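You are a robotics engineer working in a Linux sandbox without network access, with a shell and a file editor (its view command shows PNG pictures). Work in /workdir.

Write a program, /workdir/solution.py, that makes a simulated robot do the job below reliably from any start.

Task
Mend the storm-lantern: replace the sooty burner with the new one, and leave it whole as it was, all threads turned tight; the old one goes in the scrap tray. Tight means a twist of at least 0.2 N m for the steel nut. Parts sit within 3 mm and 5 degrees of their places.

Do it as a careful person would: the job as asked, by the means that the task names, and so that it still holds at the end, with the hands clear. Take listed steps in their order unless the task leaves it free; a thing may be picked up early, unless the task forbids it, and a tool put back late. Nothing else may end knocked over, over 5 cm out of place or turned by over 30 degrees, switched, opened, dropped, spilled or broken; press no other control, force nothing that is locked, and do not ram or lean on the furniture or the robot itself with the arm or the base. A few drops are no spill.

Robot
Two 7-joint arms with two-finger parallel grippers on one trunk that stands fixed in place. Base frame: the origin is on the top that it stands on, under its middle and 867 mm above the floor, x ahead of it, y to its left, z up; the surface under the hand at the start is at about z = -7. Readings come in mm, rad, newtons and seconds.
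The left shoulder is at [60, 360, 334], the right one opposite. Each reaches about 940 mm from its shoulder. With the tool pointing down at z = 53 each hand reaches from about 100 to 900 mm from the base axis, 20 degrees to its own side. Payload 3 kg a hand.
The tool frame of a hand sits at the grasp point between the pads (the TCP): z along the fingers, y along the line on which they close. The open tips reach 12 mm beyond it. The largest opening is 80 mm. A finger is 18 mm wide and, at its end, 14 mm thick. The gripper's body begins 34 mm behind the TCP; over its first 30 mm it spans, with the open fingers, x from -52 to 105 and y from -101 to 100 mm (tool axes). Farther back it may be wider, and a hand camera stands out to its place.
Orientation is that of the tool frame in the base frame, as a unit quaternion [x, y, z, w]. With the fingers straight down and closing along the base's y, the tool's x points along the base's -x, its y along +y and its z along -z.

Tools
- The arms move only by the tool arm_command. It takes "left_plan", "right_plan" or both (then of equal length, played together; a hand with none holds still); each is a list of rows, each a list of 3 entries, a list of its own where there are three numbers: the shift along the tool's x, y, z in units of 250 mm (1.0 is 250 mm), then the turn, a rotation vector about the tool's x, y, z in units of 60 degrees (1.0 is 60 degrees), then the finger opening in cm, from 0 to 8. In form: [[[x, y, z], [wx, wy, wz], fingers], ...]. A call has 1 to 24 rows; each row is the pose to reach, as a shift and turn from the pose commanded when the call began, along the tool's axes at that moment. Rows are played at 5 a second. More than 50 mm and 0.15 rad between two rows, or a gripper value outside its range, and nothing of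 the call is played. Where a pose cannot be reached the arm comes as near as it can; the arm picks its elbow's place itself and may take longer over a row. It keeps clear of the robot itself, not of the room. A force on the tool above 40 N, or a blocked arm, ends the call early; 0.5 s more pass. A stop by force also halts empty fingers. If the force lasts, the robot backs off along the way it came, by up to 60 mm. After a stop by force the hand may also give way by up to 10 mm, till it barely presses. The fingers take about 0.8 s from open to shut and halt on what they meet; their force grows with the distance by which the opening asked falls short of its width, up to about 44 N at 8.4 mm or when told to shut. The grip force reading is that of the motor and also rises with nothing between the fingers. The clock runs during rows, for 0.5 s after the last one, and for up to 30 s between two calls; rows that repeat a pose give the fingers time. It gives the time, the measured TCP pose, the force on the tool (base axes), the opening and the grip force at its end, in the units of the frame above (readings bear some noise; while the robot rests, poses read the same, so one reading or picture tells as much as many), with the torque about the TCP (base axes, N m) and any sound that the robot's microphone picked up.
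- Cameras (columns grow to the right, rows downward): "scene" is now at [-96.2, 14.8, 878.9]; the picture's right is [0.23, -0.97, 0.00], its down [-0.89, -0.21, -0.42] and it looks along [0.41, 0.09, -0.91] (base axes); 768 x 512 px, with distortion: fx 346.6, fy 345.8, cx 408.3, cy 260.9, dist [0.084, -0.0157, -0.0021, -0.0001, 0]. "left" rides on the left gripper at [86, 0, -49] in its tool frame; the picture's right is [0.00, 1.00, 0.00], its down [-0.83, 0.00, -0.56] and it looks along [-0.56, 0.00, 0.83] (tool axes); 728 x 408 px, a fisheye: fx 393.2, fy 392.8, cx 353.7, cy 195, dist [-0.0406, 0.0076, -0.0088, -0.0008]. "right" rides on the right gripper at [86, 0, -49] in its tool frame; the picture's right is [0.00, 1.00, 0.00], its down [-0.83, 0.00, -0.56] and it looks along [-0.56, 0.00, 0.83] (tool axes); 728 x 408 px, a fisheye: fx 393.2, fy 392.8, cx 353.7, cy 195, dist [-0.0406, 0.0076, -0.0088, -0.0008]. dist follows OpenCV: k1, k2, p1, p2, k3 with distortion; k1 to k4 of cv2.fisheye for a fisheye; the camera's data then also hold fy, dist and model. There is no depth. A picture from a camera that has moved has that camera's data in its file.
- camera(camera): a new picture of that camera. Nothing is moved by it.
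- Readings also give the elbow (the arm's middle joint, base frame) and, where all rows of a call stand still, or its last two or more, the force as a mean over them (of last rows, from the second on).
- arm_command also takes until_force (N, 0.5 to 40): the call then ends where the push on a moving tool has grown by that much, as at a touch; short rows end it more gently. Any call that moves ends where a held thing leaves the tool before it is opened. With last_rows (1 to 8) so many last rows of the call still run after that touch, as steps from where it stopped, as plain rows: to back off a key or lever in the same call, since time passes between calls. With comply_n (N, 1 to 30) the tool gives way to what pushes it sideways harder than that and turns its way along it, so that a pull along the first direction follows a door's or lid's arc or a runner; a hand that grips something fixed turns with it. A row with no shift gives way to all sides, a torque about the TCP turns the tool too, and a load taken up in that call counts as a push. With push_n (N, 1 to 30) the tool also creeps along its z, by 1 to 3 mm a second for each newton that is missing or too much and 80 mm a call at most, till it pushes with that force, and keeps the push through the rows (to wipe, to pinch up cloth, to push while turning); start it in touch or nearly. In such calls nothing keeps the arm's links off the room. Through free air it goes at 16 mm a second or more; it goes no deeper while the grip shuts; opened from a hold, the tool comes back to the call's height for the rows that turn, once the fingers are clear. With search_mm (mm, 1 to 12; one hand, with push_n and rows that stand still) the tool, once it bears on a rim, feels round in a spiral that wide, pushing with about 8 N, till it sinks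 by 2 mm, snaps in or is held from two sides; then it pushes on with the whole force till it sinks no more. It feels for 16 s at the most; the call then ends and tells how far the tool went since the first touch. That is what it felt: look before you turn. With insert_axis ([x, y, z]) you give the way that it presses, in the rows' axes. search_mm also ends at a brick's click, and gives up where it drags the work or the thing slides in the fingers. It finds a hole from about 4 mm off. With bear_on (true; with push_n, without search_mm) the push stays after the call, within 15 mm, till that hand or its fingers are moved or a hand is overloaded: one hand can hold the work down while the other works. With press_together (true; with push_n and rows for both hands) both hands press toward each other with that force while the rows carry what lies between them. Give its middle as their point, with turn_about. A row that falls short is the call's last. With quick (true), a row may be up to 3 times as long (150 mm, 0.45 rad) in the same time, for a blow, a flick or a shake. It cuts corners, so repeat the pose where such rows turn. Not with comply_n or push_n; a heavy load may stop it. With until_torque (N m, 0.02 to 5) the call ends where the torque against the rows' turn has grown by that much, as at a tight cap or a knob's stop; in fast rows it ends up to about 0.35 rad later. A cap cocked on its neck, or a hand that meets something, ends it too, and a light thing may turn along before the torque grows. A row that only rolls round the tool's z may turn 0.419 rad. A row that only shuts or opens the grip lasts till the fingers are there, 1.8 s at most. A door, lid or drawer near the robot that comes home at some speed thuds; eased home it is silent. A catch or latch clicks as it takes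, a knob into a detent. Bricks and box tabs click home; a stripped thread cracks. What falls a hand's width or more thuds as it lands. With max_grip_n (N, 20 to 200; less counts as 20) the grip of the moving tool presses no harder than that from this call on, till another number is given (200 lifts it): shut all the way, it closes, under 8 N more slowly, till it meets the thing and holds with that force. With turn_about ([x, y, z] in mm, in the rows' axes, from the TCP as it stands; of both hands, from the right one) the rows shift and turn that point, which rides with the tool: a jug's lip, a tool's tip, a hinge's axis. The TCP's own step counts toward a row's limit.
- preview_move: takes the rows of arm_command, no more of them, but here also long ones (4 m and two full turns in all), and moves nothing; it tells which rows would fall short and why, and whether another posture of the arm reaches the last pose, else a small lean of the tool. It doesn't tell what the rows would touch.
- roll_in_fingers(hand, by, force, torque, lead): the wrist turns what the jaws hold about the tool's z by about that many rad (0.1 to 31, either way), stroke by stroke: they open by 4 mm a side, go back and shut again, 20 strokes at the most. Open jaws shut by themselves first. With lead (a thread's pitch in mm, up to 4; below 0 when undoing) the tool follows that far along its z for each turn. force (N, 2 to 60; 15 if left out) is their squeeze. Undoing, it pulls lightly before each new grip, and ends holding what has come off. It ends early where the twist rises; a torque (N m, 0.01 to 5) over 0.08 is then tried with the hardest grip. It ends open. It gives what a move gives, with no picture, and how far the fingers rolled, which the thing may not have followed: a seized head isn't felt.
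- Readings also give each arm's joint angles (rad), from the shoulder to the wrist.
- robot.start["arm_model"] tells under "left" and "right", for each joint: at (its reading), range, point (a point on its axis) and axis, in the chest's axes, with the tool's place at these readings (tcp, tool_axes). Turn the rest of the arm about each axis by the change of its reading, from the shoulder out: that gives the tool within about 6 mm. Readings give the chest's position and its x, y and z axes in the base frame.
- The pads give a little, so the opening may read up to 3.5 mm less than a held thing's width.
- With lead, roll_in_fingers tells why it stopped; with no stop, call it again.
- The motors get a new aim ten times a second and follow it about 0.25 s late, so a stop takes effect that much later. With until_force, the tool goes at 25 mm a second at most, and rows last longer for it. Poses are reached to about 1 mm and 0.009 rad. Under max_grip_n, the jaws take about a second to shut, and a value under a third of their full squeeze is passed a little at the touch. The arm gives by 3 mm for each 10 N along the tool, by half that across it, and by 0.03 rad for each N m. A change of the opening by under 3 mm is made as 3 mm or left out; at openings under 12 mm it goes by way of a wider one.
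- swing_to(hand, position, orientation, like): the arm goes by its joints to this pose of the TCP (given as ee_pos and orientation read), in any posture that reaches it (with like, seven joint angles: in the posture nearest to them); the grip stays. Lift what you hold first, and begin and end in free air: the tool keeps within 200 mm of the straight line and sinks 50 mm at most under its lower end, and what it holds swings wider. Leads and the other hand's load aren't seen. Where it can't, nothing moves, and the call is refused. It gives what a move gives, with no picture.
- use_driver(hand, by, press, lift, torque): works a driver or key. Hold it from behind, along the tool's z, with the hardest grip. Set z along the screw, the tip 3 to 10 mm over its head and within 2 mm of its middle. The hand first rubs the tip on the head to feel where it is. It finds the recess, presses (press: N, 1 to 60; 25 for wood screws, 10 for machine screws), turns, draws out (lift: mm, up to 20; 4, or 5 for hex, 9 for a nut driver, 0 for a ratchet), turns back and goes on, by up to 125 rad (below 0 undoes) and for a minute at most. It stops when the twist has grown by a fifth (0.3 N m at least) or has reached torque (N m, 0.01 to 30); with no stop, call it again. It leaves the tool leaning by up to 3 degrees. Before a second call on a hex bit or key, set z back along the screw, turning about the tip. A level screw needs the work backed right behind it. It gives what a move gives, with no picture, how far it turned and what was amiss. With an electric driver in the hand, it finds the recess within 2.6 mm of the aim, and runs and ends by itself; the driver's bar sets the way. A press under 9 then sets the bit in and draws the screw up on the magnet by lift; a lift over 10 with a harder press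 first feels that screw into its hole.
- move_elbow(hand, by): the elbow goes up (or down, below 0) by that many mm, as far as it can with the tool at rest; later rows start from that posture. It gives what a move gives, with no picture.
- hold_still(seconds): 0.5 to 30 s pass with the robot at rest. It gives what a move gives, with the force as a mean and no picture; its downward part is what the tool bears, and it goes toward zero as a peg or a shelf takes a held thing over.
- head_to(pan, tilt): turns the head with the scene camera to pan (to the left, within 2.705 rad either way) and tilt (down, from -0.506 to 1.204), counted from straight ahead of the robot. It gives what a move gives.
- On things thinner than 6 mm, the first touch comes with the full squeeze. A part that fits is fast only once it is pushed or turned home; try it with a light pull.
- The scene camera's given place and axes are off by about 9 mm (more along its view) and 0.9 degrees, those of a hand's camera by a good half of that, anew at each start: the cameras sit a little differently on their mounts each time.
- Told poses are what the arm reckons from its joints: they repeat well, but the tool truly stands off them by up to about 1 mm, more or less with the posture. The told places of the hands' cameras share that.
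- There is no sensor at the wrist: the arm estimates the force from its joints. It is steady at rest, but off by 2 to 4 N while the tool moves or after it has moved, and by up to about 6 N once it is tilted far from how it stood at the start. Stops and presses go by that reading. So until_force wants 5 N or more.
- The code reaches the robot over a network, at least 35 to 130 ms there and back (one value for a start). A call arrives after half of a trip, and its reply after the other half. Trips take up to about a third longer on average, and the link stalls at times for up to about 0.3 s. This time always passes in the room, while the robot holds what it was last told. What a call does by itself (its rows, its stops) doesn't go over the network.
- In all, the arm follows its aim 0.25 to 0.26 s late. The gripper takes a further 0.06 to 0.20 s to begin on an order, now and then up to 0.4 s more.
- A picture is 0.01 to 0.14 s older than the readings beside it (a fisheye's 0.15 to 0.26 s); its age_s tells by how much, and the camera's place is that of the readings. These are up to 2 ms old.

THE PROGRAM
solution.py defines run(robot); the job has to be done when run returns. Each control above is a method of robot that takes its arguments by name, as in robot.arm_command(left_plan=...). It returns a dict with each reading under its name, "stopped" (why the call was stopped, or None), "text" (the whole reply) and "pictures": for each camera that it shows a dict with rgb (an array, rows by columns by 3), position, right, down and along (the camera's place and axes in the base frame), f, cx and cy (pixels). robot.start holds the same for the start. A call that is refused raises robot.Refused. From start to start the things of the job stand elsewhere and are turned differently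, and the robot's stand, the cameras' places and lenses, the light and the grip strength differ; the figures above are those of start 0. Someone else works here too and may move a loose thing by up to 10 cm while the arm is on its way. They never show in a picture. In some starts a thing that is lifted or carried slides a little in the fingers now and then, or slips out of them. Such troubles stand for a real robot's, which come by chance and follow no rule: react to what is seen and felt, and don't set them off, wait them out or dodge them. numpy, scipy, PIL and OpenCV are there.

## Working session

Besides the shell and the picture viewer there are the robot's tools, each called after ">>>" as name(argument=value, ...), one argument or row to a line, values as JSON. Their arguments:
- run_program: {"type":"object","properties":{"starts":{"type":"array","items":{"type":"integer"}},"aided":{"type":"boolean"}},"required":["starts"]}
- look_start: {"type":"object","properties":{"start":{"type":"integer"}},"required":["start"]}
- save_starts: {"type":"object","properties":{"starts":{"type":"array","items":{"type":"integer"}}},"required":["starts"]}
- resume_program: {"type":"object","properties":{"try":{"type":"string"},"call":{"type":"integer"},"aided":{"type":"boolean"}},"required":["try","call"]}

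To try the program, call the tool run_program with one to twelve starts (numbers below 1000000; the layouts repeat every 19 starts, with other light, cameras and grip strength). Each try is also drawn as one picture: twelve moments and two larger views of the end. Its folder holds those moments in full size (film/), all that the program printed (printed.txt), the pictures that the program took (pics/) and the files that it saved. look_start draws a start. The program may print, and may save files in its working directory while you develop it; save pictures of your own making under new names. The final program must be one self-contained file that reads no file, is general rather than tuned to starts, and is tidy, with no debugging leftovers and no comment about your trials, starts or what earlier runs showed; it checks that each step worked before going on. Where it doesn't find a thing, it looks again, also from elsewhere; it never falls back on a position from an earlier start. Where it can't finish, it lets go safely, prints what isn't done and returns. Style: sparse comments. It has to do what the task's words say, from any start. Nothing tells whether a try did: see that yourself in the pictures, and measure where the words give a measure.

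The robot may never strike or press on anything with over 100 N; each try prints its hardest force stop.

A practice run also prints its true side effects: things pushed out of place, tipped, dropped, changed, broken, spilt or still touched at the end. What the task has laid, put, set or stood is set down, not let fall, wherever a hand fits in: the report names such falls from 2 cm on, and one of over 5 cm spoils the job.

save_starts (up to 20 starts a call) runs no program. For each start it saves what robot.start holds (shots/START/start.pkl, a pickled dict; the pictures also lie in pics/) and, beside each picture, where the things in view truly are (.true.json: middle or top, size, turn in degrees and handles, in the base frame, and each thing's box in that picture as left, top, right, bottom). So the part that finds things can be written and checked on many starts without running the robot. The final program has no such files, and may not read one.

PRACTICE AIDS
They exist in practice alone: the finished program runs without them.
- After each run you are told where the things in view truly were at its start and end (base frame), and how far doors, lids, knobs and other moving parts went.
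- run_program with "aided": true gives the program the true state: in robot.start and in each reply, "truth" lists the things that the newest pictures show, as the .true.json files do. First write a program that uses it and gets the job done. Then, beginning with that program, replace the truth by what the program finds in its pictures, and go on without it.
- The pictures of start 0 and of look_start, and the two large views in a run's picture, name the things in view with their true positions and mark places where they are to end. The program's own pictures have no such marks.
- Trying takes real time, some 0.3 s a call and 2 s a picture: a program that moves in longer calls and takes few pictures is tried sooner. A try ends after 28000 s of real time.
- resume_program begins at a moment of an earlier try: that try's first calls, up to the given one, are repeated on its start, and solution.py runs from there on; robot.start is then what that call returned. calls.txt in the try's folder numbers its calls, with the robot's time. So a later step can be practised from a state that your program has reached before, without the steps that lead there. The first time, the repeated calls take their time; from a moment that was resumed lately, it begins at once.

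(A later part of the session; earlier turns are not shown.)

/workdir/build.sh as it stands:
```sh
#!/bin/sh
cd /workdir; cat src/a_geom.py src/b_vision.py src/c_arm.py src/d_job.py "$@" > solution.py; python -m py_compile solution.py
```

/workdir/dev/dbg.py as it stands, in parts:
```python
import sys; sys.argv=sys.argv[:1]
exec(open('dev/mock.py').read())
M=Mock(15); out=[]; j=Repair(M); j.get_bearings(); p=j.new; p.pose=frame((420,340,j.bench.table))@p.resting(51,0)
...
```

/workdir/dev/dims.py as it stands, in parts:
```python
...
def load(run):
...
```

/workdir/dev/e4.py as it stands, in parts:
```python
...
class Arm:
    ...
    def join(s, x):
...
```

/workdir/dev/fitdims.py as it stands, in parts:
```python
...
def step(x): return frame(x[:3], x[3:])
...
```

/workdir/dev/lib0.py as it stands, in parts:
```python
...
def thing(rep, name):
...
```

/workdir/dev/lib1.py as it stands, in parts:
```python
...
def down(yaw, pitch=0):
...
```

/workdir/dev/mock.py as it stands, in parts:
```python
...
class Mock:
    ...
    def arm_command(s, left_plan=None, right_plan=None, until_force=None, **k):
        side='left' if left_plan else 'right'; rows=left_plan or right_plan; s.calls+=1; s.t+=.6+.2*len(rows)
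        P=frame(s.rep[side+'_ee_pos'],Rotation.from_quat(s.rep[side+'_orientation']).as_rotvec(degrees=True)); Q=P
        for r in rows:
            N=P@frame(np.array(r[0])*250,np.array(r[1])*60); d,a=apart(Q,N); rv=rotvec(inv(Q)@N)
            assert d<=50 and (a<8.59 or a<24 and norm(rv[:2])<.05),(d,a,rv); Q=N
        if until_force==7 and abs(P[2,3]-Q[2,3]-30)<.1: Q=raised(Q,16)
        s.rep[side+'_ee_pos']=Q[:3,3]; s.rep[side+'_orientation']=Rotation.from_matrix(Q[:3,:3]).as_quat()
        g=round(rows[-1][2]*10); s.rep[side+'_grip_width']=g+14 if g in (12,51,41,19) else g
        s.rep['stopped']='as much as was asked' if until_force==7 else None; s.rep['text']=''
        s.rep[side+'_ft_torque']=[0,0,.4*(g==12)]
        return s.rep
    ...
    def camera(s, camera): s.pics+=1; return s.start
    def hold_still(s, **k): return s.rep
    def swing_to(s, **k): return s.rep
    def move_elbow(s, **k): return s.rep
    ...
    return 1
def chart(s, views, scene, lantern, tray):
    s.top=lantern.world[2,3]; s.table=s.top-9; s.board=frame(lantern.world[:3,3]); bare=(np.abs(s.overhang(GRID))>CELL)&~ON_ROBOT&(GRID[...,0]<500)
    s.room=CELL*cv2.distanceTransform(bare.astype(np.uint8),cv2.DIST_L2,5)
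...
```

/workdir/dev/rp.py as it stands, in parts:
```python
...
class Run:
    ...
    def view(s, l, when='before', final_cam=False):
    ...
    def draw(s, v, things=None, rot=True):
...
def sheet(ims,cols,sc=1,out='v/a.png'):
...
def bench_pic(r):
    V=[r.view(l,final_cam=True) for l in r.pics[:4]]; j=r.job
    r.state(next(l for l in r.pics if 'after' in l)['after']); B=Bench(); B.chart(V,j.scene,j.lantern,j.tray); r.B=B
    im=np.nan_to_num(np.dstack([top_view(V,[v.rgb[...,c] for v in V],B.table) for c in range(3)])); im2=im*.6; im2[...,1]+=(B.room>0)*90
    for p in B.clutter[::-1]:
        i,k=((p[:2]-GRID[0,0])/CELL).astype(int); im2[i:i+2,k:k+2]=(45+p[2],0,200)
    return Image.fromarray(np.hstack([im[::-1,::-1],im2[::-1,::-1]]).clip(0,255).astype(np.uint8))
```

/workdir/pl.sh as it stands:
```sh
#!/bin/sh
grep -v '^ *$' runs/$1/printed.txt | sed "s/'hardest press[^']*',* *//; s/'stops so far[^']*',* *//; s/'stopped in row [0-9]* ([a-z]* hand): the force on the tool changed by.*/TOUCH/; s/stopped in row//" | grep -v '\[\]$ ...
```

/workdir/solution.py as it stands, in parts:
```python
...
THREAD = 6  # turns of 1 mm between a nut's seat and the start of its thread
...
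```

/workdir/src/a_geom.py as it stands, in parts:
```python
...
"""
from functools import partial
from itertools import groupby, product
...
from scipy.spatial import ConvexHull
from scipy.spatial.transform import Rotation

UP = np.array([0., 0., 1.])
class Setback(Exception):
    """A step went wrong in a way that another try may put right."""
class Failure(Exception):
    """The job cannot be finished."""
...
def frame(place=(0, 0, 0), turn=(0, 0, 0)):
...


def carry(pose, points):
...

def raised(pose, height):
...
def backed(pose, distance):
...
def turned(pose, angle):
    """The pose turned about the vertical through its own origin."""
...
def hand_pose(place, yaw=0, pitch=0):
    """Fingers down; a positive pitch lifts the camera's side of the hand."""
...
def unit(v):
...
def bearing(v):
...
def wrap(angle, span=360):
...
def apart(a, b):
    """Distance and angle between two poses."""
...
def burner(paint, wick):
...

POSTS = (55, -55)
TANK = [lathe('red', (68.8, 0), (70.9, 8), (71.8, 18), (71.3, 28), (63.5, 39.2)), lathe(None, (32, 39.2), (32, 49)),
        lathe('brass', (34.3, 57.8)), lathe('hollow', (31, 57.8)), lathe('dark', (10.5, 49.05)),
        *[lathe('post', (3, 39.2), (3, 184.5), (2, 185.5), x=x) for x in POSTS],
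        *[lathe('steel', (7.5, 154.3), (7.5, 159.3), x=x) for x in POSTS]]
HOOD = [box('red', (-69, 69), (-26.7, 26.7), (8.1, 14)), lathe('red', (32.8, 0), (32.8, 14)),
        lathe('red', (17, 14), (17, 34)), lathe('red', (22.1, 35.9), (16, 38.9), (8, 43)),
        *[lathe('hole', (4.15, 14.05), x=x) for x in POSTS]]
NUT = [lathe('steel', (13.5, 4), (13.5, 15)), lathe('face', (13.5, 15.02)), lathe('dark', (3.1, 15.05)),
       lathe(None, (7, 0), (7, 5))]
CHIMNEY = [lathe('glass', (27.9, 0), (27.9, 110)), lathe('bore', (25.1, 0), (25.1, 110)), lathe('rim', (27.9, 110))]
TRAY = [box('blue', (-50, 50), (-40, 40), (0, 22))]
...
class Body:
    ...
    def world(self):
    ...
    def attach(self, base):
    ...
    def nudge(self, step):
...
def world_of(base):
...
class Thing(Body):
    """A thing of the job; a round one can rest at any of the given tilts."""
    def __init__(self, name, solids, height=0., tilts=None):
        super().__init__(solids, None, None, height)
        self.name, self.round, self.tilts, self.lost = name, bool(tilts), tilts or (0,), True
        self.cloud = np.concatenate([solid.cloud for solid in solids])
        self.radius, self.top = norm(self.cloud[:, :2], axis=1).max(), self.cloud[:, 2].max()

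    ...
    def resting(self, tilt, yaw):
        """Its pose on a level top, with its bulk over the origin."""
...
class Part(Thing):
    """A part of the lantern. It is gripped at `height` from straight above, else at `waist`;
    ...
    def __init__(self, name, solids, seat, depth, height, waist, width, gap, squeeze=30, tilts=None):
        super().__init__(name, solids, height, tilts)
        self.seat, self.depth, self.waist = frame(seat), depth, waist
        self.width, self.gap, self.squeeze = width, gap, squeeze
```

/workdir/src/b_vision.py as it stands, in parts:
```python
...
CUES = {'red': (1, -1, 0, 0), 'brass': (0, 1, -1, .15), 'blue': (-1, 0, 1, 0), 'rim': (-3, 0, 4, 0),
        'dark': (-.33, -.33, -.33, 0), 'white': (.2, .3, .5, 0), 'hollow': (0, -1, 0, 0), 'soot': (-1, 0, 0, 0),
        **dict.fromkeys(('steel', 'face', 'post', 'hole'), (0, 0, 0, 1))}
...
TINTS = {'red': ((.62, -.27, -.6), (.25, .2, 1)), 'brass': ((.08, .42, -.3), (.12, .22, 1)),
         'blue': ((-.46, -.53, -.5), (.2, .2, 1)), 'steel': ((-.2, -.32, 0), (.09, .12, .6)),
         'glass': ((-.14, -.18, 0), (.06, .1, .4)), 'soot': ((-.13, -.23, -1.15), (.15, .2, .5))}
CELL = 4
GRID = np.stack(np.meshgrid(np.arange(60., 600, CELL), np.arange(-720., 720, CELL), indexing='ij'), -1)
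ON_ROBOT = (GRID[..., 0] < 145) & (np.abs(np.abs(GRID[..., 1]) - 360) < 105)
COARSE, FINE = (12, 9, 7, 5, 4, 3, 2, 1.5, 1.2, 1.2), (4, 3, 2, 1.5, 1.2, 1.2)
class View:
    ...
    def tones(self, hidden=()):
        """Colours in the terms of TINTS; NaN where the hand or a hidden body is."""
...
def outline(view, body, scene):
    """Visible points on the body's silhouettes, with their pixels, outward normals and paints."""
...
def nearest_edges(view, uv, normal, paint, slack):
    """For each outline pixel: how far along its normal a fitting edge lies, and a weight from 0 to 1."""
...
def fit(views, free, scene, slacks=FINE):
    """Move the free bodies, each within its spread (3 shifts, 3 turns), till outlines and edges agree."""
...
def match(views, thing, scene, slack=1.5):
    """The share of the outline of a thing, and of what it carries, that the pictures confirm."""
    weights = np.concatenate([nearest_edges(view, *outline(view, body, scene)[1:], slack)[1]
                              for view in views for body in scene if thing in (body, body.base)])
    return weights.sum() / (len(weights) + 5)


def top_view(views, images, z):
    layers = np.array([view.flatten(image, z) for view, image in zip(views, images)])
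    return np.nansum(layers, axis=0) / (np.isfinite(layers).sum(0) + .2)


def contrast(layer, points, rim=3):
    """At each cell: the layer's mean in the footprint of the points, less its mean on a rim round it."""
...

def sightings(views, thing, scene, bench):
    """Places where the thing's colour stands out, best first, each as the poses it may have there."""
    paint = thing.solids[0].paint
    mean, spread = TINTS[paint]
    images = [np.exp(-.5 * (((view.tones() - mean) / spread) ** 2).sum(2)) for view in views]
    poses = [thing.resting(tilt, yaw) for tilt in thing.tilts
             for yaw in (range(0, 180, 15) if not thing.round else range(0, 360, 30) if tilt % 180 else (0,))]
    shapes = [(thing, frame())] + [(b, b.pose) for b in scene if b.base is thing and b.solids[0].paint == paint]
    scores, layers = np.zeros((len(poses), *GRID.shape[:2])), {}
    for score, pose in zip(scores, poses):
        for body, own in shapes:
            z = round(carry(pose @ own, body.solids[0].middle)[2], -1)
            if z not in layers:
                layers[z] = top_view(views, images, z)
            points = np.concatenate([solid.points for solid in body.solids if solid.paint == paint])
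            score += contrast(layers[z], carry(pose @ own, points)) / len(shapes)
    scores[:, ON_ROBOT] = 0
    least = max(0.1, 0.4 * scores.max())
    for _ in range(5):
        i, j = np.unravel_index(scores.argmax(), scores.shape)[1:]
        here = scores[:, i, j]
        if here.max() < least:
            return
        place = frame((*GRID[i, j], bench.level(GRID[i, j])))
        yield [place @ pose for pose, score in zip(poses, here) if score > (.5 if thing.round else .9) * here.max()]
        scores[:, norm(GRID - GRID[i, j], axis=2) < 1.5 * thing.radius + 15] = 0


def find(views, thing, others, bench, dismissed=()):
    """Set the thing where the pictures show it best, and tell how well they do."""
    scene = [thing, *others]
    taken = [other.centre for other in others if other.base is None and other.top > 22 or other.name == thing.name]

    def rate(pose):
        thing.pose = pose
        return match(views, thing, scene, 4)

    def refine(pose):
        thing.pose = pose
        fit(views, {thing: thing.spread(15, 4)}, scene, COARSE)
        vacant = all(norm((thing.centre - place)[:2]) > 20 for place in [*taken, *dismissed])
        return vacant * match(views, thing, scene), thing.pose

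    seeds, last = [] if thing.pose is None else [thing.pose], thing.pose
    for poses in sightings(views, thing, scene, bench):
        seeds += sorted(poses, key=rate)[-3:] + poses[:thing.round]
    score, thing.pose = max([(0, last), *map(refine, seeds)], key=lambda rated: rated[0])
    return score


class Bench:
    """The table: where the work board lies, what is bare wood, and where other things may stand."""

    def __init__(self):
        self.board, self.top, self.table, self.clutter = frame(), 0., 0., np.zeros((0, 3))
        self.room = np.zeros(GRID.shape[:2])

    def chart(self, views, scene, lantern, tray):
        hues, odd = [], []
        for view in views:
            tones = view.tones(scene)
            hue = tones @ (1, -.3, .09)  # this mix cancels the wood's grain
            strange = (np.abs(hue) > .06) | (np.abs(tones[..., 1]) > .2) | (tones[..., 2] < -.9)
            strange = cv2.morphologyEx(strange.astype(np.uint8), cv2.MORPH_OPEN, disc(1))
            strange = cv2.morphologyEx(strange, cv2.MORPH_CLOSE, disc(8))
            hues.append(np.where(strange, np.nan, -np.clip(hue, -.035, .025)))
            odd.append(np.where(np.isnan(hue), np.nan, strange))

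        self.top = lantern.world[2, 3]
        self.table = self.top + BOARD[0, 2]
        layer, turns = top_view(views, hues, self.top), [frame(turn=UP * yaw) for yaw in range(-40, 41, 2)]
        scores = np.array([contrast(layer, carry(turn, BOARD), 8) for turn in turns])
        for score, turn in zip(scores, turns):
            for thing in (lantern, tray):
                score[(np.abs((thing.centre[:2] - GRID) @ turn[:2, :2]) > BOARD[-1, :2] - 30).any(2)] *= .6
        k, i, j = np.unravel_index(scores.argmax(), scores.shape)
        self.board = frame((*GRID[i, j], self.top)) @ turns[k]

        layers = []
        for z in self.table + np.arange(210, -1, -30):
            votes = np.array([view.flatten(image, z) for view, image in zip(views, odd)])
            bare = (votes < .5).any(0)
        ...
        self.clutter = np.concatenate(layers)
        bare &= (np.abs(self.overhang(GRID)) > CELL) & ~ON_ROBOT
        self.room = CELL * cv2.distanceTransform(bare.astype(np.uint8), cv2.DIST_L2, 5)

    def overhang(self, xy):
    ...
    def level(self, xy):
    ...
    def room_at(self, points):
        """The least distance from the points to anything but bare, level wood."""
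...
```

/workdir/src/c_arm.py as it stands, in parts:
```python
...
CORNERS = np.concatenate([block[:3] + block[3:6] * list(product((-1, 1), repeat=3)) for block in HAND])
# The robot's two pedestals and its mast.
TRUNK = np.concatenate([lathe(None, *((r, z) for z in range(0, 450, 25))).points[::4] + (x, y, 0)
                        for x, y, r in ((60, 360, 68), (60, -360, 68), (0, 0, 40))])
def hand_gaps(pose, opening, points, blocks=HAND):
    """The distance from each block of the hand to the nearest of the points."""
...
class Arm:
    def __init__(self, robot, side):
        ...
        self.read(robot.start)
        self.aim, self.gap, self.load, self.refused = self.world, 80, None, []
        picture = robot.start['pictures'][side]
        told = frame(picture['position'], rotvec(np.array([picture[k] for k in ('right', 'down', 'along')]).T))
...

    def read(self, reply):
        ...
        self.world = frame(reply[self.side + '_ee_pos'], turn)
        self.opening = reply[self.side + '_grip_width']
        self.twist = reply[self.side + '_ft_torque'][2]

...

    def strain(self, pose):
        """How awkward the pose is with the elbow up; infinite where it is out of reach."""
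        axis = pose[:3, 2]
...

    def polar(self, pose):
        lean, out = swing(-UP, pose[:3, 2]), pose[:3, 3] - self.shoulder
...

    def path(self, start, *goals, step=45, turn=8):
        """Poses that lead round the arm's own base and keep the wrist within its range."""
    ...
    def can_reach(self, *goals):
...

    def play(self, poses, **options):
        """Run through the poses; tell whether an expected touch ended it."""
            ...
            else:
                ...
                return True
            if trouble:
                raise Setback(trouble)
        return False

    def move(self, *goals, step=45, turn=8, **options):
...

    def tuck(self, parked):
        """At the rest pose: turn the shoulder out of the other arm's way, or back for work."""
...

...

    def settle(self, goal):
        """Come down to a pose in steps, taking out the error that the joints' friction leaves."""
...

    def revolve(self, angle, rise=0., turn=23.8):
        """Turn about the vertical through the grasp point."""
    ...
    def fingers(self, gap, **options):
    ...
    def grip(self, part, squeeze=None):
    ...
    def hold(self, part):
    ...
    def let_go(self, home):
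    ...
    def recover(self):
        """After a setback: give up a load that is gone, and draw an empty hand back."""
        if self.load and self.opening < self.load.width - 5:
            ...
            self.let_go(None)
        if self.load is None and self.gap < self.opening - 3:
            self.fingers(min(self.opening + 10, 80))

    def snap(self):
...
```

```bash
cd /workdir; python - <<'E'
s=open('src/b_vision.py').read()
a=s.index("def top_view(")
s=s[:a]+'''def track(views, thing, spread, scene):
    """Fit one thing, anew from poses close by while its outline is in doubt; give its match."""
    rng, start, best = np.random.default_rng(0), thing.pose, (-1, None)
    for k in range(14 if thing.paint == 'glass' else 6):
        thing.pose = start if k < 2 else best[1]
        thing.nudge((k > 1) * .6 * np.minimum(spread, 4) * rng.normal(size=6))
        fit(views, {thing: spread}, scene, COARSE if k == 1 else FINE)
        score = match(views, thing, scene)
        if score > best[0] + .02:
            best = score, thing.pose
        if k and best[0] > .45 and thing.paint != 'glass':
            break
    score, thing.pose = best
    return score


'''+s[a:]
a=s.index("def sightings("); b=s.index("    scores[:, ON_ROBOT] = 0")
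s=s[:a]+'''def likeness(tones, paint):
    if paint == 'glass':
        return np.clip(tones @ (-5, -5, -1.5), -1, 1.5) * (np.abs(tones) < (.3, .4, .8)).all(2)
    mean, spread = TINTS[paint]
    return np.exp(-.5 * (((tones - mean) / spread) ** 2).sum(2))


def sightings(views, thing, scene, bench):
    """Places where the thing's colour stands out, best first, each as the poses it may have there."""
    images = [likeness(view.tones(), thing.paint) for view in views]
    poses = [thing.resting(tilt, yaw) for tilt in thing.tilts
             for yaw in (range(0, 180, 15) if not thing.round else range(0, 360, 30) if tilt % 180 else (0,))]
    shape = np.concatenate([carry(frame() if body is thing else body.pose, solid.points) for body in scene
                            for solid in body.solids if thing in (body, body.base) and solid.paint == thing.paint])
    scores, layers = np.zeros((len(poses), *GRID.shape[:2])), {}
    for score, pose in zip(scores, poses):
        points = carry(pose, shape)
        storeys = [points[chosen] for chosen in (points[:, 2] < 100, points[:, 2] >= 100) if chosen.any()]
        for storey in storeys:
            z = round(storey[:, 2].mean(), -1)
            if z not in layers:
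                layers[z] = top_view(views, images, z)
            score += contrast(layers[z], storey) / len(storeys)
'''+s[b:]
a=s.index("def find("); b=s.index("class Bench")
s=s[:a]+'''def find(views, thing, others, bench, dismissed=()):
    """Set the thing where the pictures show it best, and tell how well they do."""
    scene, last = [thing, *others], thing.pose
    taken = [other.centre for other in others if other.base is None and other.top > 22 or other.name == thing.name]

    def rate(pose):
        thing.pose = pose
        return match(views, thing, scene, 4)

    def refine(pose):
        thing.pose = pose
        fit(views, {thing: thing.spread(15, 4)}, scene, COARSE)
        score = match(views, thing, scene)
        if score > .2:
            score = track(views, thing, thing.spread(4, 1), scene)
        vacant = all(norm((thing.centre - place)[:2]) > 20 for place in [*taken, *dismissed])
        far = last is not None and apart(last, thing.pose)[0] > 160
        return vacant * score * (.8 if far else 1), thing.pose

    seeds = [] if last is None else [last]
    for poses in sightings(views, thing, scene, bench):
        seeds += sorted(poses, key=rate)[-3:] + poses[:thing.round]
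    score, thing.pose = max([(0, last), *map(refine, seeds)], key=lambda rated: rated[0])
    return score


'''+s[b:]
s=s.replace("        hues, odd = [], []\n","        hues, odd, reds = [], [], []\n")
s=s.replace("            odd.append(np.where(np.isnan(hue), np.nan, strange))\n","            odd.append(np.where(np.isnan(hue), np.nan, strange))\n            reds.append(np.clip(tones @ (1, -.4, 0), -.06, .06))\n")
s=s.replace("        bare &= (np.abs(self.overhang(GRID)) > CELL) & ~ON_ROBOT\n","""        other_wood = cv2.medianBlur(top_view(views, reds, self.table).astype(np.float32), 5) > .031
        bare &= (np.abs(self.overhang(GRID)) > CELL) & ~ON_ROBOT & ~other_wood
""")
s=s.replace("'soot': (-1, 0, 0, 0)","'soot': (-.6, 0, -.6, 0)")
open('src/b_vision.py','w').write(s)
s=open('src/a_geom.py').read()
s=s.replace("        self.cloud = np.concatenate([solid.cloud for solid in solids])\n","        self.paint, self.cloud = solids[0].paint, np.concatenate([solid.cloud for solid in solids])\n")
open('src/a_geom.py','w').write(s)
E
for s in 1 5; do ./pl.sh 014_start$s 190 | grep -i 'sooty' | grep watch; done
cat > dev/t5.py <<'E'
exec(open('dev/rp.py').read())
np.set_printoptions(precision=1, suppress=True, linewidth=200)
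ims=[]
for s in (1,5):
    r=Run('014_start%d'%s); j=r.job; o=[]
    for l in r.pics:
        if 'after' not in l: continue
        v=r.view(l,'after')
        if norm(v.tool[:3,3]-j.sooty.centre)<45:
            sc=[]
            for cue in ((-1,0,0,0),(-.6,0,-.6,0),(-.5,0,-1,0),(0,0,0,1)):
                CUES['soot']=cue; v=r.view(l,'after'); sc.append(track([v],j.sooty,j.sooty.spread(2,1),j.scene))
            print(s,l['n'],np.round(sc,2).tolist()); CUES['soot']=(-.6,0,-.6,0); ims.append(r.draw(v,[j.sooty]).crop((240,0,500,300)))
        for nut in j.nuts:
            if nut.base is j.lantern and norm(v.tool[:3,3]-nut.centre)<45:
                z=nut.pose[2,3]; nut.pose=raised(nut.seat,-3); track([v],nut,nut.spread(.3,3),j.scene); o.append(nut.pose[2,3]-z)
    print(np.array(o))
sheet(ims,6,1)
E
python dev/t5.py
```

```text
 516.1 watch #305 l lantern [249 -28 99] err [0.6 0. -0.9] yaw -101 e0.7 s0.69 | sooty burner [249 -28 68] err [0.5 0. -0.7] s0.60 rel [-0. 0.2 70.9]
 531.1 watch #316 l scrap tray [240 -207 17] err [-0.9 0.6 -1.7] yaw -110 e0.5 s0.65 | sooty burner [239 -210 100] err [0.4 0.4 0.2] tilt 1/0 s0.69 rel [-0.1 -0.2 -0.6]
 537.5 watch #321 l sooty burner [237 -207 33] err [1.6 0.1 -0.3] s0.36
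 550.5 watch #311 l lantern [258 31 100] err [0.4 0.3 -1.1] yaw -113 e-0.1 s0.73 | sooty burner [258 31 69] err [0.4 0.2 -0.7] s0.55 rel [-0.1 -0.1 71.]
 565.2 watch #322 l scrap tray [296 -145 18] err [0.6 -2.6 -1.6] yaw -91 e-0.0 s0.58 | sooty burner [296 -148 102] err [0.3 -0.1 0.3] tilt 1/0 s0.63 rel [0.3 0.1 -1.]
 571.7 watch #327 l sooty burner [297 -149 34] err [-0. 1.7 -0.7] s0.49
1 305 [0.53, 0.5, 0.52, 0.68]
1 316 [0.68, 0.69, 0.7, 0.74]
1 321 [0.37, 0.51, 0.59, 0.62]
[ 0.   0.   0.   0.   0.   0.  -0.  -0.   0.2  0.1  0.1  0.1  0.  -0.  -0.   0.1]
5 311 [0.56, 0.52, 0.52, 0.67]
5 322 [0.66, 0.67, 0.68, 0.71]
5 327 [0.48, 0.55, 0.59, 0.72]Traceback (most recent call last):
  File "/workdir/dev/t5.py", line 16, in <module>
    z=nut.pose[2,3]; nut.pose=raised(nut.seat,-3); track([v],nut,nut.spread(.3,3),j.scene); o.append(nut.pose[2,3]-z)
                                                   ~~~~~^^^^^^^^^^^^^^^^^^^^^^^^^^^^^^^^^^
  File "<string>", line 384, in track
  File "<string>", line 372, in match
ValueError: need at least one array to concatenate
```

```bash
cd /workdir; python - <<'E'
s=open('src/b_vision.py').read()
s=s.replace("'soot': (-.6, 0, -.6, 0)","'soot': (-.5, 0, -1, 0)")
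s=s.replace('''    weights = np.concatenate([nearest_edges(view, *outline(view, body, scene)[1:], slack)[1]
                              for view in views for body in scene if thing in (body, body.base)])''','''    bodies = [thing] + [body for body in scene if body.base is thing]
    weights = np.concatenate([nearest_edges(view, *outline(view, body, scene)[1:], slack)[1]
                              for view in views for body in bodies])''')
open('src/b_vision.py','w').write(s)

s=open('src/c_arm.py').read()
s=s.replace("# The robot's two pedestals","# The wrist and forearm as rows of balls: distance up the forearm, sideways spread, radius.\nLINKS = (0, 85, 66), (90, 70, 62), (180, 40, 65)\n# The robot's two pedestals")
s=s.replace("        self.aim, self.gap, self.load, self.refused = self.world, 80, None, []\n","        self.aim, self.gap, self.load = self.world, 80, None\n        self.target, self.refused = self.rest, []\n")
s=s.replace("        self.opening = reply[self.side + '_grip_width']\n","        self.opening, self.joints = reply[self.side + '_grip_width'], reply[self.side + '_joint angles']\n")
a=s.index("    def strain("); b=s.index("    def polar(")
s=s[:a]+'''    def posture(self, pose):
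        """With the elbow up: the wrist's centre from the shoulder, the forearm's way, the way on to the hand."""
        axis = pose[:3, 2]
        wrist = pose[:3, 3] - 207 * axis - self.shoulder
        offset = outward = unit(wrist * (1, 1, 0))
        for _ in range(3):
            centre = wrist - 88 * offset
            span = norm(centre)
            dip = np.arccos(min((span ** 2 + 47624) / (785.6 * span), 1)) + .21 - np.arcsin(centre[2] / span)
            forearm = unit(centre * (1, 1, 0)) * np.cos(dip) - UP * np.sin(dip)
            offset = unit(forearm + outward - axis * (axis @ (forearm + outward)))
        return centre, forearm, offset

    def strain(self, pose):
        """How awkward the pose is; infinite where it is out of reach."""
        centre, _, offset = self.posture(pose)
        span, roll = norm(centre), wrap(bearing(-offset @ pose[:3, :2]) + 45 * self.sign)
        cramped = norm(pose[:2, 3] - self.shoulder[:2] * (1, -1)) < max(215 - pose[2, 3] / 6, 180)
        if np.hypot(norm(centre[:2]), max(centre[2], 0)) < 205 or span > 712 or abs(roll) > 148 or cramped:
            return np.inf
        return ((span - 450) / 240) ** 4 + (roll / 150) ** 4 + 6 * norm(pose[:2, 2])

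    def link_gap(self, pose, points):
        centre, forearm, offset = self.posture(pose)
        sides = np.outer((-1, 0, 1), np.cross(pose[:3, 2], offset))
        return min(cdist(self.shoulder + centre - up * forearm + spread * sides, points).min(initial=1e3) - radius
                   for up, spread, radius in LINKS)

'''+s[b:]
s=s.replace("""            if trouble:
                raise Setback(trouble)
""","""            if trouble:
                self.refuse(trouble)
""")
s=s.replace("    def play(self","""    def refuse(self, trouble):
        self.refused.append(self.target)
        raise Setback(trouble)

    def play(self""")
a=s.index("    def tuck("); b=s.index("    def settle(")
s=s[:a]+'''    def repose(self, pose, like):
        """Go to a pose close by, in the posture nearest to these joint angles."""
        with suppress(self.robot.Refused):
            reply = self.robot.swing_to(hand=self.side, position=pose[:3, 3].tolist(), like=[float(q) for q in like],
                                        orientation=Rotation.from_matrix(pose[:3, :3]).as_quat().tolist())
            self.read(reply)
            self.aim = self.world if reply['stopped'] else pose

    def straighten(self):
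        """Bring the elbow back over the line from the shoulder to the wrist."""
        if abs(self.joints[2]) > .35:
            like = np.array(self.joints)
            like[0], like[2] = -self.sign * np.radians(bearing(self.posture(self.aim)[0])), 0
            self.move(raised(self.aim, 30))
            self.repose(self.aim, like)

    def tuck(self):
        """Turn the shoulder out of the other arm's way."""
        self.repose(self.rest, (.6, -.5, -1.25, 1.9, -.45, 1.45, .2))
        self.parked = True

    def creep(self, goal, step=5):
        """A slow move on which nothing should be met."""
        start = self.aim
        if self.move(goal, step=step, until_force=12):
            self.move(start, step=10)
            self.refuse('the hand met something')

'''+s[b:]
s=s.replace('''        """After a setback: give up a load that is gone, and draw an empty hand back."""''','''        """After a setback: give up a load that is gone, and let go of what isn't a load."""''')
s=s.replace("        if self.load is None and self.gap < self.opening - 3:\n            self.fingers(min(self.opening + 10, 80))","        if self.load is None and self.gap < self.opening - 3:\n            self.fingers(min(self.opening + 10, 80))\n            self.move(backed(self.aim, 36), step=15)")
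open('src/c_arm.py','w').write(s)
s=open('src/a_geom.py').read()
s=s.replace("from functools","from contextlib import suppress\nfrom functools").replace("from scipy.spatial.transform","from scipy.spatial.distance import cdist\nfrom scipy.spatial.transform")
s=s.replace("        self.width, self.gap, self.squeeze = width, gap, squeeze\n",'''        self.width, self.gap, self.squeeze = width, gap, squeeze


class Nut(Part):
    """A nut; its seat is the start of the thread, and `turns` tells how far down that it is."""

    def __init__(self, x):
        super().__init__('nut', NUT, (x, 0, 165.5 + THREAD), 14, 15.5, 15.5, 26, 36, tilts=(0, 90, 180))
        self.turns = THREAD

    def wind(self, turns):
        self.turns += turns
        self.pose = raised(self.seat, -np.clip(self.turns, 0, THREAD))
''')
s=s.replace("POSTS = (55, -55)\n","POSTS = (55, -55)\nTHREAD = 6  # turns of 1 mm that a nut makes on its post\n")
open('src/a_geom.py','w').write(s)
E
cat > src/d_job.py <<'E'
# ---------------------------------------------------------------- handling

SURE = 0.36  # the share of its outline that a thing has to show
TRIES = 14


class Handler:
    """Finds things, takes parts and puts them down."""

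    def __init__(self, robot, things):
        self.arms, self.things, self.bench = [Arm(robot, 'left'), Arm(robot, 'right')], things, Bench()
        self.active, self.misfit = self.arms[0], 0

    @property
    def scene(self):
        return [thing for thing in self.things if not thing.lost and not getattr(thing.base, 'lost', False)]

    def others(self, thing):
        return [other for other in self.things if other.base is thing or other in self.scene and other is not thing]

    def obstacles(self, but=None):
        standing = [thing for thing in self.scene if thing is not but and thing.base not in self.arms]
        return np.concatenate([TRUNK] + [carry(thing.world, thing.cloud) for thing in standing])

    def effort(self, arm, pose):
        if pose[2, 2] > -.3 or any(max(apart(pose, other)) < 25 for other in arm.refused):
            return np.inf
        return arm.strain(pose) + (arm is not self.active)

    def crowding(self, arm, pose, gap, points):
        corners = carry(pose, CORNERS)
        gaps = np.r_[hand_gaps(pose, gap, points), (corners[:, 2] - self.bench.level(corners[:, :2])).min()]
        if gaps.min() < 1.2:
            return np.inf
        return ((4 / gaps).sum() + 20 * np.exp(-arm.link_gap(pose, points[len(TRUNK):]) / 9)
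                + 5 * np.exp(-hand_gaps(pose, gap, self.bench.clutter).min() / 15))

    def choose(self, options, gap, points):
        """Of options (extra cost, arm, hand pose), the one of least cost in all, with that cost."""
        best = np.inf, None, None
        rated = [(extra + self.effort(arm, pose), arm, pose) for extra, arm, pose in options if extra < np.inf]
        for cost, arm, pose in sorted(rated, key=lambda option: option[0]):
            if cost >= best[0]:
                break
            cost += self.crowding(arm, pose, gap, points)
            if cost < best[0]:
                best = cost, arm, pose
        return best

    def travel(self, arm, goal, target=None):
        """With the other arm parked, go to the goal; a target is where the hand is to go from there."""
        self.active, arm.parked, arm.target = arm, False, goal if target is None else target
        for other in self.arms:
            if other is not arm:
                self.park(other)
        if self.cross(arm, goal):
            arm.straighten()
            if not arm.can_reach(goal, arm.target):
                arm.refuse('the arm cannot get there')
        if max(apart(arm.aim, goal)) > 2:
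            arm.move(goal, step=30)

    def park(self, arm):
        if not arm.parked:
            self.cross(arm, arm.rest)
            arm.tuck()

    def cross(self, arm, goal):
        """Go up and over to above the goal, no higher than things demand; tell whether that was far."""
        things, blocks = self.obstacles(), arm.blocks()
        points = np.r_[things, self.bench.clutter]
        blind = len(self.scene) < len(self.things)
        z = max(arm.aim[2, 3], goal[2, 3], blind * (240 + (arm.load.height if arm.load else 0)))
        while True:
            up, over = (raised(pose, z - pose[2, 3]) for pose in (arm.aim, goal))
            if max(apart(up, over)) < 4:
                return False
            if z > 380 or all(hand_gaps(pose, arm.gap, points, blocks).min() > 14
                              and arm.link_gap(pose, things[len(TRUNK):]) > 25 for pose in arm.path(up, over, step=20)):
                break
            z += 20
        for pose in (up, over):
            if max(apart(arm.aim, pose)) > 2:
                arm.move(pose, step=30 if arm.load else 45)
        return max(apart(up, over)) > 20

    def survey(self, shift=0):
        views = []
        for arm in sorted(self.arms, key=lambda arm: arm is not self.active):
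            for y in () if arm.load else (160, 480) if arm is self.active else (480, 160):
                self.travel(arm, hand_pose((344 + 50 * abs(shift), y * arm.sign + 70 * shift, 390), 25 * shift, 30))
                views.append(arm.snap())
        return views

    def inspect(self, thing):
        """Take a close look at where the thing is thought to be; tell whether it was seen."""
        target = thing.centre * (1, 1, 0) + UP * carry(thing.world, thing.cloud)[:, 2].max()
        options = [(distance / 30, arm, backed(hand_pose(target, yaw, pitch), distance)) for arm in self.arms
                   for yaw in range(0, 360, 20) for pitch in (0, 25, 50) for distance in (130, 240) if not arm.load]
        _, arm, pose = self.choose(options, 80, self.obstacles(thing))
        if arm is None:
            return False
        arm.gap = 80
        self.travel(arm, pose)
        return find([arm.snap()], thing, self.others(thing), self.bench) > SURE

    def locate(self, thing, views=None):
        """Look for a thing where it was last, then all over the table."""
        dismissed = []
        for shift in (0, 1, -1):
            for _ in range(3):
                if thing.pose is not None:
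                    place = thing.centre
                    thing.lost = not self.inspect(thing)
                    if not thing.lost:
                        return
                    dismissed.append(place)
                views = views or self.survey(shift)
                if not find(views, thing, self.others(thing), self.bench, dismissed):
                    thing.pose = None
            views, dismissed = None, []
        raise Failure(f'the {thing.name} was not found')

    def watch(self, arm, thing):
        """Bring a thing, what it stands on and what the hand holds up to date with a new picture."""
        views, scene, root = [arm.snap()], self.scene, thing.base if isinstance(thing.base, Thing) else thing
        if arm.load:
            track(views, arm.load, (4, .1, 4, .3, 6, .3), scene)
        if thing is arm.load:
            return views
        before = root.pose
        if track(views, root, root.spread(3, .1 if root.top > 150 else 2), scene) < SURE:
            root.lost, root.pose = True, before
            if find(views, root, self.others(root), self.bench) < SURE:
                root.pose = before
            raise Setback(f'the {root.name} is not where it was')
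        if max(apart(before, root.pose)) > 8:
            raise Setback(f'the {root.name} has moved')
        if thing is not root and track(views, thing, thing.spread(1, 2), scene) < SURE / 2:
            thing.attach(None)
            thing.lost = True
            raise Setback(f'the {thing.name} is not in its place')
        return views

    def grasps(self, part, pose):
        """For each arm and way of holding the part at that pose: the least cost and the hand's pose."""
        points, found = np.r_[self.obstacles(part), carry(pose, part.cloud)], {}
        floor = carry(pose, part.cloud)[:, 2].min()
        if not part.round:
            ways = [(0,), (180,)]
        elif abs(pose[2, 2]) > .95:
            ways = [range(0, 360, 6)]
        else:
            ways = [bearing(pose[2]) + np.array([0, 180])]
        for (way, spins), bend in product(enumerate(ways), range(-180, 180, 10)):
            hands = [pose @ hand_pose(UP * (part.waist if bend else part.height), spin, bend) for spin in spins]
            hands = [raised(hand, max(floor + 2 - carry(hand, CORNERS[:8])[:, 2].min(), 0)) for hand in hands]
            for arm in self.arms:
                cost, _, hand = self.choose([(0, arm, hand) for hand in hands], part.gap, points)
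                if hand is not None:
                    found[arm, bend, way] = cost, hand
        return found

    def rests(self, part, grasp):
        """The tilts at which a part can be set down from that grasp, the most upright first."""
        hands = {s * tilt: part.resting(s * tilt, 0) @ grasp for tilt in part.tilts for s in (1, -1)}
        return [tilt for tilt, hand in hands.items() if hand[2, 2] < -.3 and carry(hand, CORNERS)[:, 2].min() > 1.2]

    def take(self, part, goal=None):
        """Pick the part up so that it can be put at the goal, or else set down more handily."""
        onward, options = {} if goal is None else self.grasps(part, goal), []
        for key, (cost, hand) in self.grasps(part, part.world).items():
            if key in onward:
                options.append((cost + onward[key][0], key[0], hand))
            for tilt in self.rests(part, hand_pose(UP * part.waist, 0, key[1]))[:1]:
                options.append((cost + 20 + abs(tilt), key[0], hand))
        if not options:
            self.stuck(f'no hand can get at the {part.name}')
        _, arm, hand = min(options, key=lambda option: option[0])
        self.close_in(arm, part, hand)
        arm.grip(part)
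        self.lift(arm, part)

    def stuck(self, trouble):
        """With no way left, those that were given up get another chance."""
        for arm in self.arms:
            arm.refused.clear()
        raise Setback(trouble)

    def close_in(self, arm, part, hand):
        """Bring the open fingers round the part, looking from above what it stands on and from close by."""
        grasp, arm.gap = inv(part.world) @ hand, part.gap
        above = part.base.top - carry(part.pose, UP * part.height)[2] if part.base else 0
        for rise in (above + 5, 0) if above > 10 else (0,):
            self.travel(arm, raised(backed(part.world @ grasp, 36), rise), part.world @ grasp)
            self.watch(arm, part)
        arm.settle(backed(part.world @ grasp, 22))
        arm.creep(part.world @ grasp)

    def lift(self, arm, part):
        arm.hold(part)
        arm.move(raised(arm.aim, part.depth + 4), step=4)

    def spare_options(self, arm, part, tilt, takers):
        """Ways to set the part down on free wood, near where it is and handy for one of the takers."""
        spots = GRID[::5, ::5].reshape(-1, 2)
        spots = np.c_[spots, self.bench.level(spots)]
        space = np.min([norm((spots - other.centre)[:, :2], axis=1) - other.radius - part.radius
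                        for other in self.others(part)], axis=0)
        room = self.bench.room[::5, ::5].ravel()
        costs = (norm((spots - part.centre)[:, :2], axis=1) / 150 + np.maximum(spots[:, 0] - 410, 0) / 20
                 + np.maximum(25 + .7 * part.top - space, 0) / 20 + np.maximum(part.radius + 30 - room, 0) / 30)
        free = (spots[:, 0] > 200 + np.abs(spots[:, 1]) / 4) & (space > 10) & (room > part.width / 2 + 10)
        rests = [part.resting(tilt, yaw) for yaw in range(0, 360, 30)]
        for k, rest in product(np.flatnonzero(free)[costs[free].argsort()[:250]], rests):
            pose = frame(spots[k]) @ rest
            tight = max(12 - self.bench.room_at(carry(pose, part.cloud)), 0)
            again = min(taker.strain(pose @ hand_pose(UP * part.height, spin)) for taker in takers for spin in (0, 180))
            yield costs[k] + tight / 3 + min(again, 12) + apart(pose, part.world)[1] / 400, arm, pose @ inv(part.pose)

    def set_aside(self, part, takers=None):
        arm = part.base
        for tilt in self.rests(part, inv(part.pose)):
            _, _, hand = self.choose(self.spare_options(arm, part, tilt, takers or [arm]), part.gap, self.obstacles())
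            if hand is not None:
                return self.set_down(part, hand, None)
        self.stuck(f'there is no room for the {part.name}')

    def set_down(self, part, hand, home):
        """Lower the part till it bears on the table or the tray."""
        arm, place = part.base, inv(world_of(home)) @ hand @ part.pose
        self.travel(arm, raised(hand, 70), hand)
        self.watch(arm, home or part)
        hand = world_of(home) @ place @ inv(part.pose)
        arm.move(raised(hand, 24), step=20)
        if not arm.move(raised(hand, -16), step=2.5, until_force=7):
            arm.refuse(f'nothing took the weight of the {part.name}')
        # A touch that comes early by the same height twice in a row is the table's after all.
        before, self.misfit = self.misfit, arm.world[2, 3] - hand[2, 3]
        if self.misfit > 3 and abs(self.misfit - before) > 2:
            arm.move(raised(arm.aim, 20), step=10)
            arm.refuse(f'something lies under the {part.name}')
        self.release(arm, None)

    def release(self, arm, home):
        part = arm.load
        arm.let_go(home)
        arm.move(backed(arm.aim, 36), step=15)
        self.watch(arm, part)


# ---------------------------------------------------------------- the job

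class Repair(Handler):
    def __init__(self, robot):
        self.lantern, self.tray = Thing('lantern', TANK, 160), Thing('scrap tray', TRAY)
        self.nuts = [Nut(x) for x in POSTS]
        self.hood = Part('hood', HOOD, (0, 0, 151.5), 26, 16.5, 16.5, 65, 80)
        self.chimney = Part('chimney', CHIMNEY, (0, 0, 49), 9, 101, 95, 55, 80, squeeze=20, tilts=(0, 90))
        self.sooty, self.new = (
            Part(name, burner(paint, wick), (0, 0, 39), 10, 32, 20, 33, 48, tilts=(0, 51, 90, 121))
            for name, paint, wick in (('sooty burner', 'soot', None), ('new burner', 'brass', 'white')))
        fitted = [*self.nuts, self.hood, self.chimney, self.sooty]
        for part in fitted:
            part.pose, part.base, part.lost = raised(part.seat, -THREAD * (part in self.nuts)), self.lantern, False
        super().__init__(robot, [self.lantern, self.tray, self.new, *fitted])

    def steps(self):
        yield 'find the lantern, the tray and the new burner', self.get_bearings
        for nut in self.nuts:
            yield 'undo a nut', partial(self.unscrew, nut)
            yield 'set that nut aside', partial(self.remove, nut)
        for part in (self.hood, self.chimney):
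            yield f'take the {part.name} off', partial(self.remove, part)
        yield 'put the sooty burner in the scrap tray', self.scrap
        for part in (self.new, self.chimney, self.hood):
            yield f'fit the {part.name}', partial(self.install, part)
        for nut in self.nuts:
            yield 'put a nut on and run it down', partial(self.run_down, nut)
        for nut in self.nuts[::-1]:
            yield 'tighten a nut', partial(self.tighten, nut)

    def attempt(self, step):
        """Repeat a step till it tells that it is done."""
        for arm in self.arms:
            arm.refused.clear()
        for _ in range(TRIES):
            try:
                for arm in self.arms:
                    arm.recover()
                for thing in self.things:
                    if thing.lost and thing.pose is not None:
                        self.locate(thing)
                if step():
                    return
            except (Setback, self.active.robot.Refused) as trouble:
                print(f'Trying again: {trouble}')
        raise Failure('it went wrong too often')

    def get_bearings(self):
        views = self.survey()
        self.locate(self.lantern, views)
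        for arm in sorted(self.arms, key=lambda arm: arm is not self.active):
            self.calibrate(arm)
        for thing in (self.new, self.tray):
            thing.lost = find(views, thing, self.others(thing), self.bench) == 0
        self.bench.chart(views, self.scene, self.lantern)
        for thing in (self.new, self.tray):
            self.locate(thing, views)
        return True

    def calibrate(self, arm):
        """Find how the camera sits on the hand, from looks at the lantern from all round."""
        views, target = [], self.lantern.centre
        away, middle = unit((target - arm.shoulder) * (1, 1, 0)), bearing(target - arm.shoulder) - 45 * arm.sign
        for turn, pitch in ((0, 25), (-60, 0), (-120, 0), (60, 0), (120, 0)):
            options = [(abs(slant - pitch) / 5 + abs(out) / 60 + rise / 50, arm,
                        backed(hand_pose(target + out * away, middle + turn, slant), 90 + rise))
                       for slant in (0, 25) for out in (0, 50, -50, 100) for rise in (0, 50)]
            _, _, pose = self.choose(options, 80, self.obstacles())
            if pose is not None:
                with suppress(Setback):
                    self.travel(arm, pose)
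                    views.append(arm.snap())
        mount = arm.camera.pose
        free = {self.lantern: (9, 9, 9, .01, .01, 9), arm.camera: (4, 4, 4, .6, .6, .6)}
        fit(views, free, self.scene, (18, 14) + COARSE)
        if len(views) < 3 or min(match([view], self.lantern, self.scene) for view in views) < SURE:
            arm.camera.pose, self.lantern.lost = mount, True
            raise Setback('the looks at the lantern do not agree')

    def remove(self, part):
        if part.base is self.lantern:
            self.take(part)
        if part.base is not None:
            self.set_aside(part)
        return True

    def scrap(self):
        part, floor = self.sooty, raised(self.tray.world, 4)
        if part.base is None and (np.abs(carry(inv(floor), part.centre)[:2]) < (48, 38)).all():
            return True
        if part.base not in self.arms:
            self.take(part, floor)
        options = [(0, part.base, turned(floor, spin) @ inv(part.pose)) for spin in range(0, 360, 10)]
        _, _, hand = self.choose(options, part.gap, self.obstacles())
        if hand is None:
            self.set_aside(part, {key[0] for key in self.grasps(part, floor)})
        else:
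            self.set_down(part, hand, self.tray)

    def install(self, part):
        if part.base is self.lantern:
            return True
        if part.base is None:
            self.take(part, self.lantern.world @ part.seat)
        arm, seat = part.base, self.lantern.world @ part.seat
        options = [(0, arm, turned(seat, spin) @ inv(part.pose)) for spin in range(0, 360, 4 if part.round else 360)]
        _, _, hand = self.choose(options, part.gap, self.obstacles())
        if hand is None:
            self.set_aside(part, {key[0] for key in self.grasps(part, seat)})
        else:
            self.insert(part, inv(self.lantern.world) @ hand @ part.pose)

    def insert(self, part, place):
        """Lower the held part into its place, feeling round a little where it lands too high."""
        def hand(x=0, y=0):
            return self.lantern.world @ place @ frame((x, y, 0)) @ inv(part.pose)

        arm = part.base
        for height in (max(part.depth + 45, self.lantern.top + 15 - place[2, 3]), part.depth + 10):
            self.travel(arm, raised(hand(), height), hand())
            self.watch(arm, self.lantern)
        for offset in ((0, 0), (1.1, 0), (-1.1, 0), (0, 1.1), (0, -1.1), (2.2, 0), (-2.2, 0)):
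            home = hand(*offset)
            arm.settle(raised(home, part.depth + 2))
            arm.move(raised(home, -1), step=2, until_force=7)
            if arm.world[2, 3] - home[2, 3] < 2.5:
                return self.release(arm, self.lantern)
            arm.move(raised(home, part.depth + 10), step=5)
            self.watch(arm, self.lantern)
        self.set_aside(part)
        raise Setback(f'the {part.name} did not go into its place')

    def stroke(self, nut):
        """The longest turn that one grip can give the nut: its angle, the arm, and its clockwise end."""
        points, options = self.obstacles(nut), []
        for pitch, arm in product((0, 20, -15, 30), self.arms):
            if pitch and any(option[0] > 170 for option in options):
                break
            middle = bearing(nut.centre - arm.shoulder) - 45 * arm.sign
            poses = [hand_pose(nut.centre, middle + 4 * k, pitch) for k in range(-37, 38)]
            free = [self.effort(arm, pose) + self.effort(arm, backed(pose, 36)) < np.inf
                    and hand_gaps(pose, nut.width, points).min() > 1 for pose in poses]
            for _, span in groupby(range(len(poses)), free.__getitem__):
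                ends = [k for k in span if free[k] and hand_gaps(poses[k], nut.gap, points).min() > 1.2]
                if ends:
                    options.append((4 * (ends[-1] - ends[0]), arm, poses[ends[0]]))
        if not any(option[0] > 30 for option in options):
            self.stuck('no hand can turn the nut')
        return max(options, key=lambda option: option[0] * (1.4 if option[1] is self.active else 1))

    def grip_nut(self, nut, sense, squeeze):
        """Grip the nut afresh for a turn in that sense; give the arm and the angle that it has room for."""
        angle, arm, hand = self.stroke(nut)
        hand = turned(hand, angle * (sense < 0))
        if apart(arm.aim, backed(hand, 36))[0] < 4:
            arm.revolve(arm.polar(hand)[5] - arm.polar(arm.aim)[5])
        self.close_in(arm, nut, hand)
        seen = nut.seat[2, 3] - nut.pose[2, 3]
        if abs(seen - nut.turns) > 1.5:
            nut.turns = seen
            raise Setback('the nut has not followed its thread')
        arm.grip(nut, squeeze)
        return arm, angle

    def leave_nut(self, arm, nut):
        arm.fingers(nut.gap)
        arm.move(backed(arm.aim, 36), step=20)

    def unscrew(self, nut):
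        while nut.base is self.lantern:
            arm, angle = self.grip_nut(nut, 1, 200 if nut.turns > THREAD - .1 else 30)
            arm.revolve(angle, angle / 360)
            nut.wind(-angle / 360)
            if nut.turns > -.2:
                self.leave_nut(arm, nut)
            else:
                self.lift(arm, nut)
        return True

    def run_down(self, nut):
        if nut.base is not self.lantern:
            nut.turns = 0
            return self.install(nut)
        while nut.turns < THREAD - .15:
            arm, angle = self.grip_nut(nut, -1, 20)
            angle = min(angle, 360 * (THREAD - .1 - nut.turns))
            if nut.turns < 1.5:
                arm.move(raised(arm.aim, -.6))
            arm.revolve(-angle, -angle / 360)
            nut.wind(angle / 360)
            self.leave_nut(arm, nut)
        return True

    def tighten(self, nut):
        arm, angle = self.grip_nut(nut, -1, 200)
        arm.move(raised(arm.aim, -4))
        for _ in range(9):
            arm.revolve(-8, turn=4)
        arm.move(raised(arm.aim, 4))
        self.leave_nut(arm, nut)
        self.watch(arm, nut)
        return True

    def finish(self):
        """Put down whatever is still held and take the hands away."""
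        for arm in self.arms:
            with suppress(Failure):
                self.attempt(lambda: arm.load is None or self.set_aside(arm.load))
        for arm in self.arms:
            with suppress(Setback):
                self.park(arm)


def run(robot):
    job = Repair(robot)
    steps = list(job.steps())
    try:
        while steps:
            job.attempt(steps[0][1])
            steps.pop(0)
    except Failure as trouble:
        print(f'Stopped: {trouble}. Not done: ' + '; '.join(name for name, _ in steps))
    job.finish()
E
python - <<'E'
s=open('src/b_vision.py').read()
s=s.replace("def chart(self, views, scene, lantern, tray):","def chart(self, views, scene, lantern):")
s=s.replace("            for thing in (lantern, tray):\n","            for thing in (thing for thing in scene if not isinstance(thing, Part)):\n")
open('src/b_vision.py','w').write(s)
s=open('dev/mock.py').read()
s=s.replace("def chart(s, views, scene, lantern, tray):","def track(*a,**k): return 1\ndef chart(s, views, scene, lantern):").replace("P[2,3]-Q[2,3]-30","P[2,3]-Q[2,3]-40")
s=s.replace("    def swing_to(s, **k): return s.rep","    def swing_to(s, hand, position, orientation, like): s.rep[hand+'_ee_pos']=position; s.rep[hand+'_orientation']=orientation; s.rep[hand+'_joint angles']=like; return s.rep")
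open('dev/mock.py','w').write(s)
s=open('dev/rp.py').read()
s=s.replace("j.scene,j.lantern,j.tray)","j.scene,j.lantern)")
open('dev/rp.py','w').write(s)
E
(timeout 500 python dev/mock.py 15 4 > /tmp/m1 2>&1 &  timeout 500 python dev/mock.py 11 16 > /tmp/m2 2>&1; wait); cat /tmp/m1 /tmp/m2 | cut -c1-1200
```

```text
15 cpu 60 robot 920 calls 499 pics 101 l+:nut[216  98]x8 l-:nut[400 -40] r+:nut[244 204]x9 r-:nut[260 -40] r+:hood[230 151] r-:hood[ 400 -320] r+:chim[230 151] r-:chim[420 100] r+:soot[230 151] r-:soot[ 400 -120] l+:soot[ 400 -120] l-:soot[ 270 -164] l+:new [364 362] p-21 t121 l-:new [379 359] p49 t51 l+:new [379 359] p-1 t51 l-:new [380 300] p50 r+:new [380 300] r-:new [230 151] r+:chim[420 100] r-:chim[230 151] r+:hood[ 400 -320] r-:hood[230 151] r+:nut[400 -40] r-:nut[216  98] r+:nut[216  98]x9 r+:nut[260 -40] r-:nut[244 204] r+:nut[244 204]x10 r+:nut[216  98]
4 cpu 56 robot 877 calls 465 pics 95 r+:nut[234 136]x8 r-:nut[360  20] r+:nut[214 244]x8 r-:nut[380 -40] r+:hood[224 190] r-:hood[ 400 -180] r+:chim[224 190] r-:chim[420 160] r+:soot[224 190] r-:soot[214   3] l+:new [189 366] p50 l-:new [360 280] p50 l+:new [360 280] p-10 l-:new [400 280] p-10 r+:new [400 280] r-:new [224 190] r+:chim[420 160] r-:chim[224 190] r+:hood[ 400 -180] r-:hood[224 190] r+:nut[360  20] r-:nut[234 136] r+:nut[234 136]x8 r+:nut[380 -40] r-:nut[214 244] r+:nut[214 244]x9 r+:nut[234 136]
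11 cpu 70 robot 887 calls 476 pics 98 l+:nut[270   1]x8 l-:nut[ 400 -180] l+:nut[250 109]x8 l-:nut[400 520] l+:hood[260  55] l-:hood[380 660] l+:chim[260  55] l-:chim[420 180] r+:soot[260  55] r-:soot[309 -89] r+:new [363 316] p-1 t121 r-:new [401 299] p30 t90 r+:new [401 299] t90 r-:new [401 279] p39 t51 r+:new [401 279] p-1 t51 r-:new [400  80] p50 r+:new [400  80] r-:new [260  55] r+:chim[420 180] r-:chim[260  55] l+:hood[380 660] l-:hood[260  55] l+:nut[ 400 -180] l-:nut[270   1] l+:nut[270   1]x8 l+:nut[400 520] l-:nut[250 109] l+:nut[250 109]x9 l+:nut[270   1]
16 cpu 58 robot 1266 calls 659 pics 112 r+:nut[287 317]x10 r-:nut[400  20] l+:nut[299 427] p30x6 l+:nut[299 427] p20x8 l+:nut[299 427] p30x4 l-:nut[340 540] p30 r+:hood[293 372] r-:hood[240 -60] r+:chim[293 372] r-:chim[440 240] r+:soot[293 372] r-:soot[302 125] l+:new [438 532] l-:new [400 -80] r+:new [400 -80] r-:new [293 372] r+:chim[440 240] r-:chim[293 372] r+:hood[240 -60] r-:hood[293 372] r+:nut[400  20] r-:nut[287 317] r+:nut[287 317]x9 l+:nut[340 540] p20 l-:nut[299 427] p20 l+:nut[299 427] p30x6 l+:nut[299 427] p20x8 l+:nut[299 427] p30x2 r+:nut[287 317]
```

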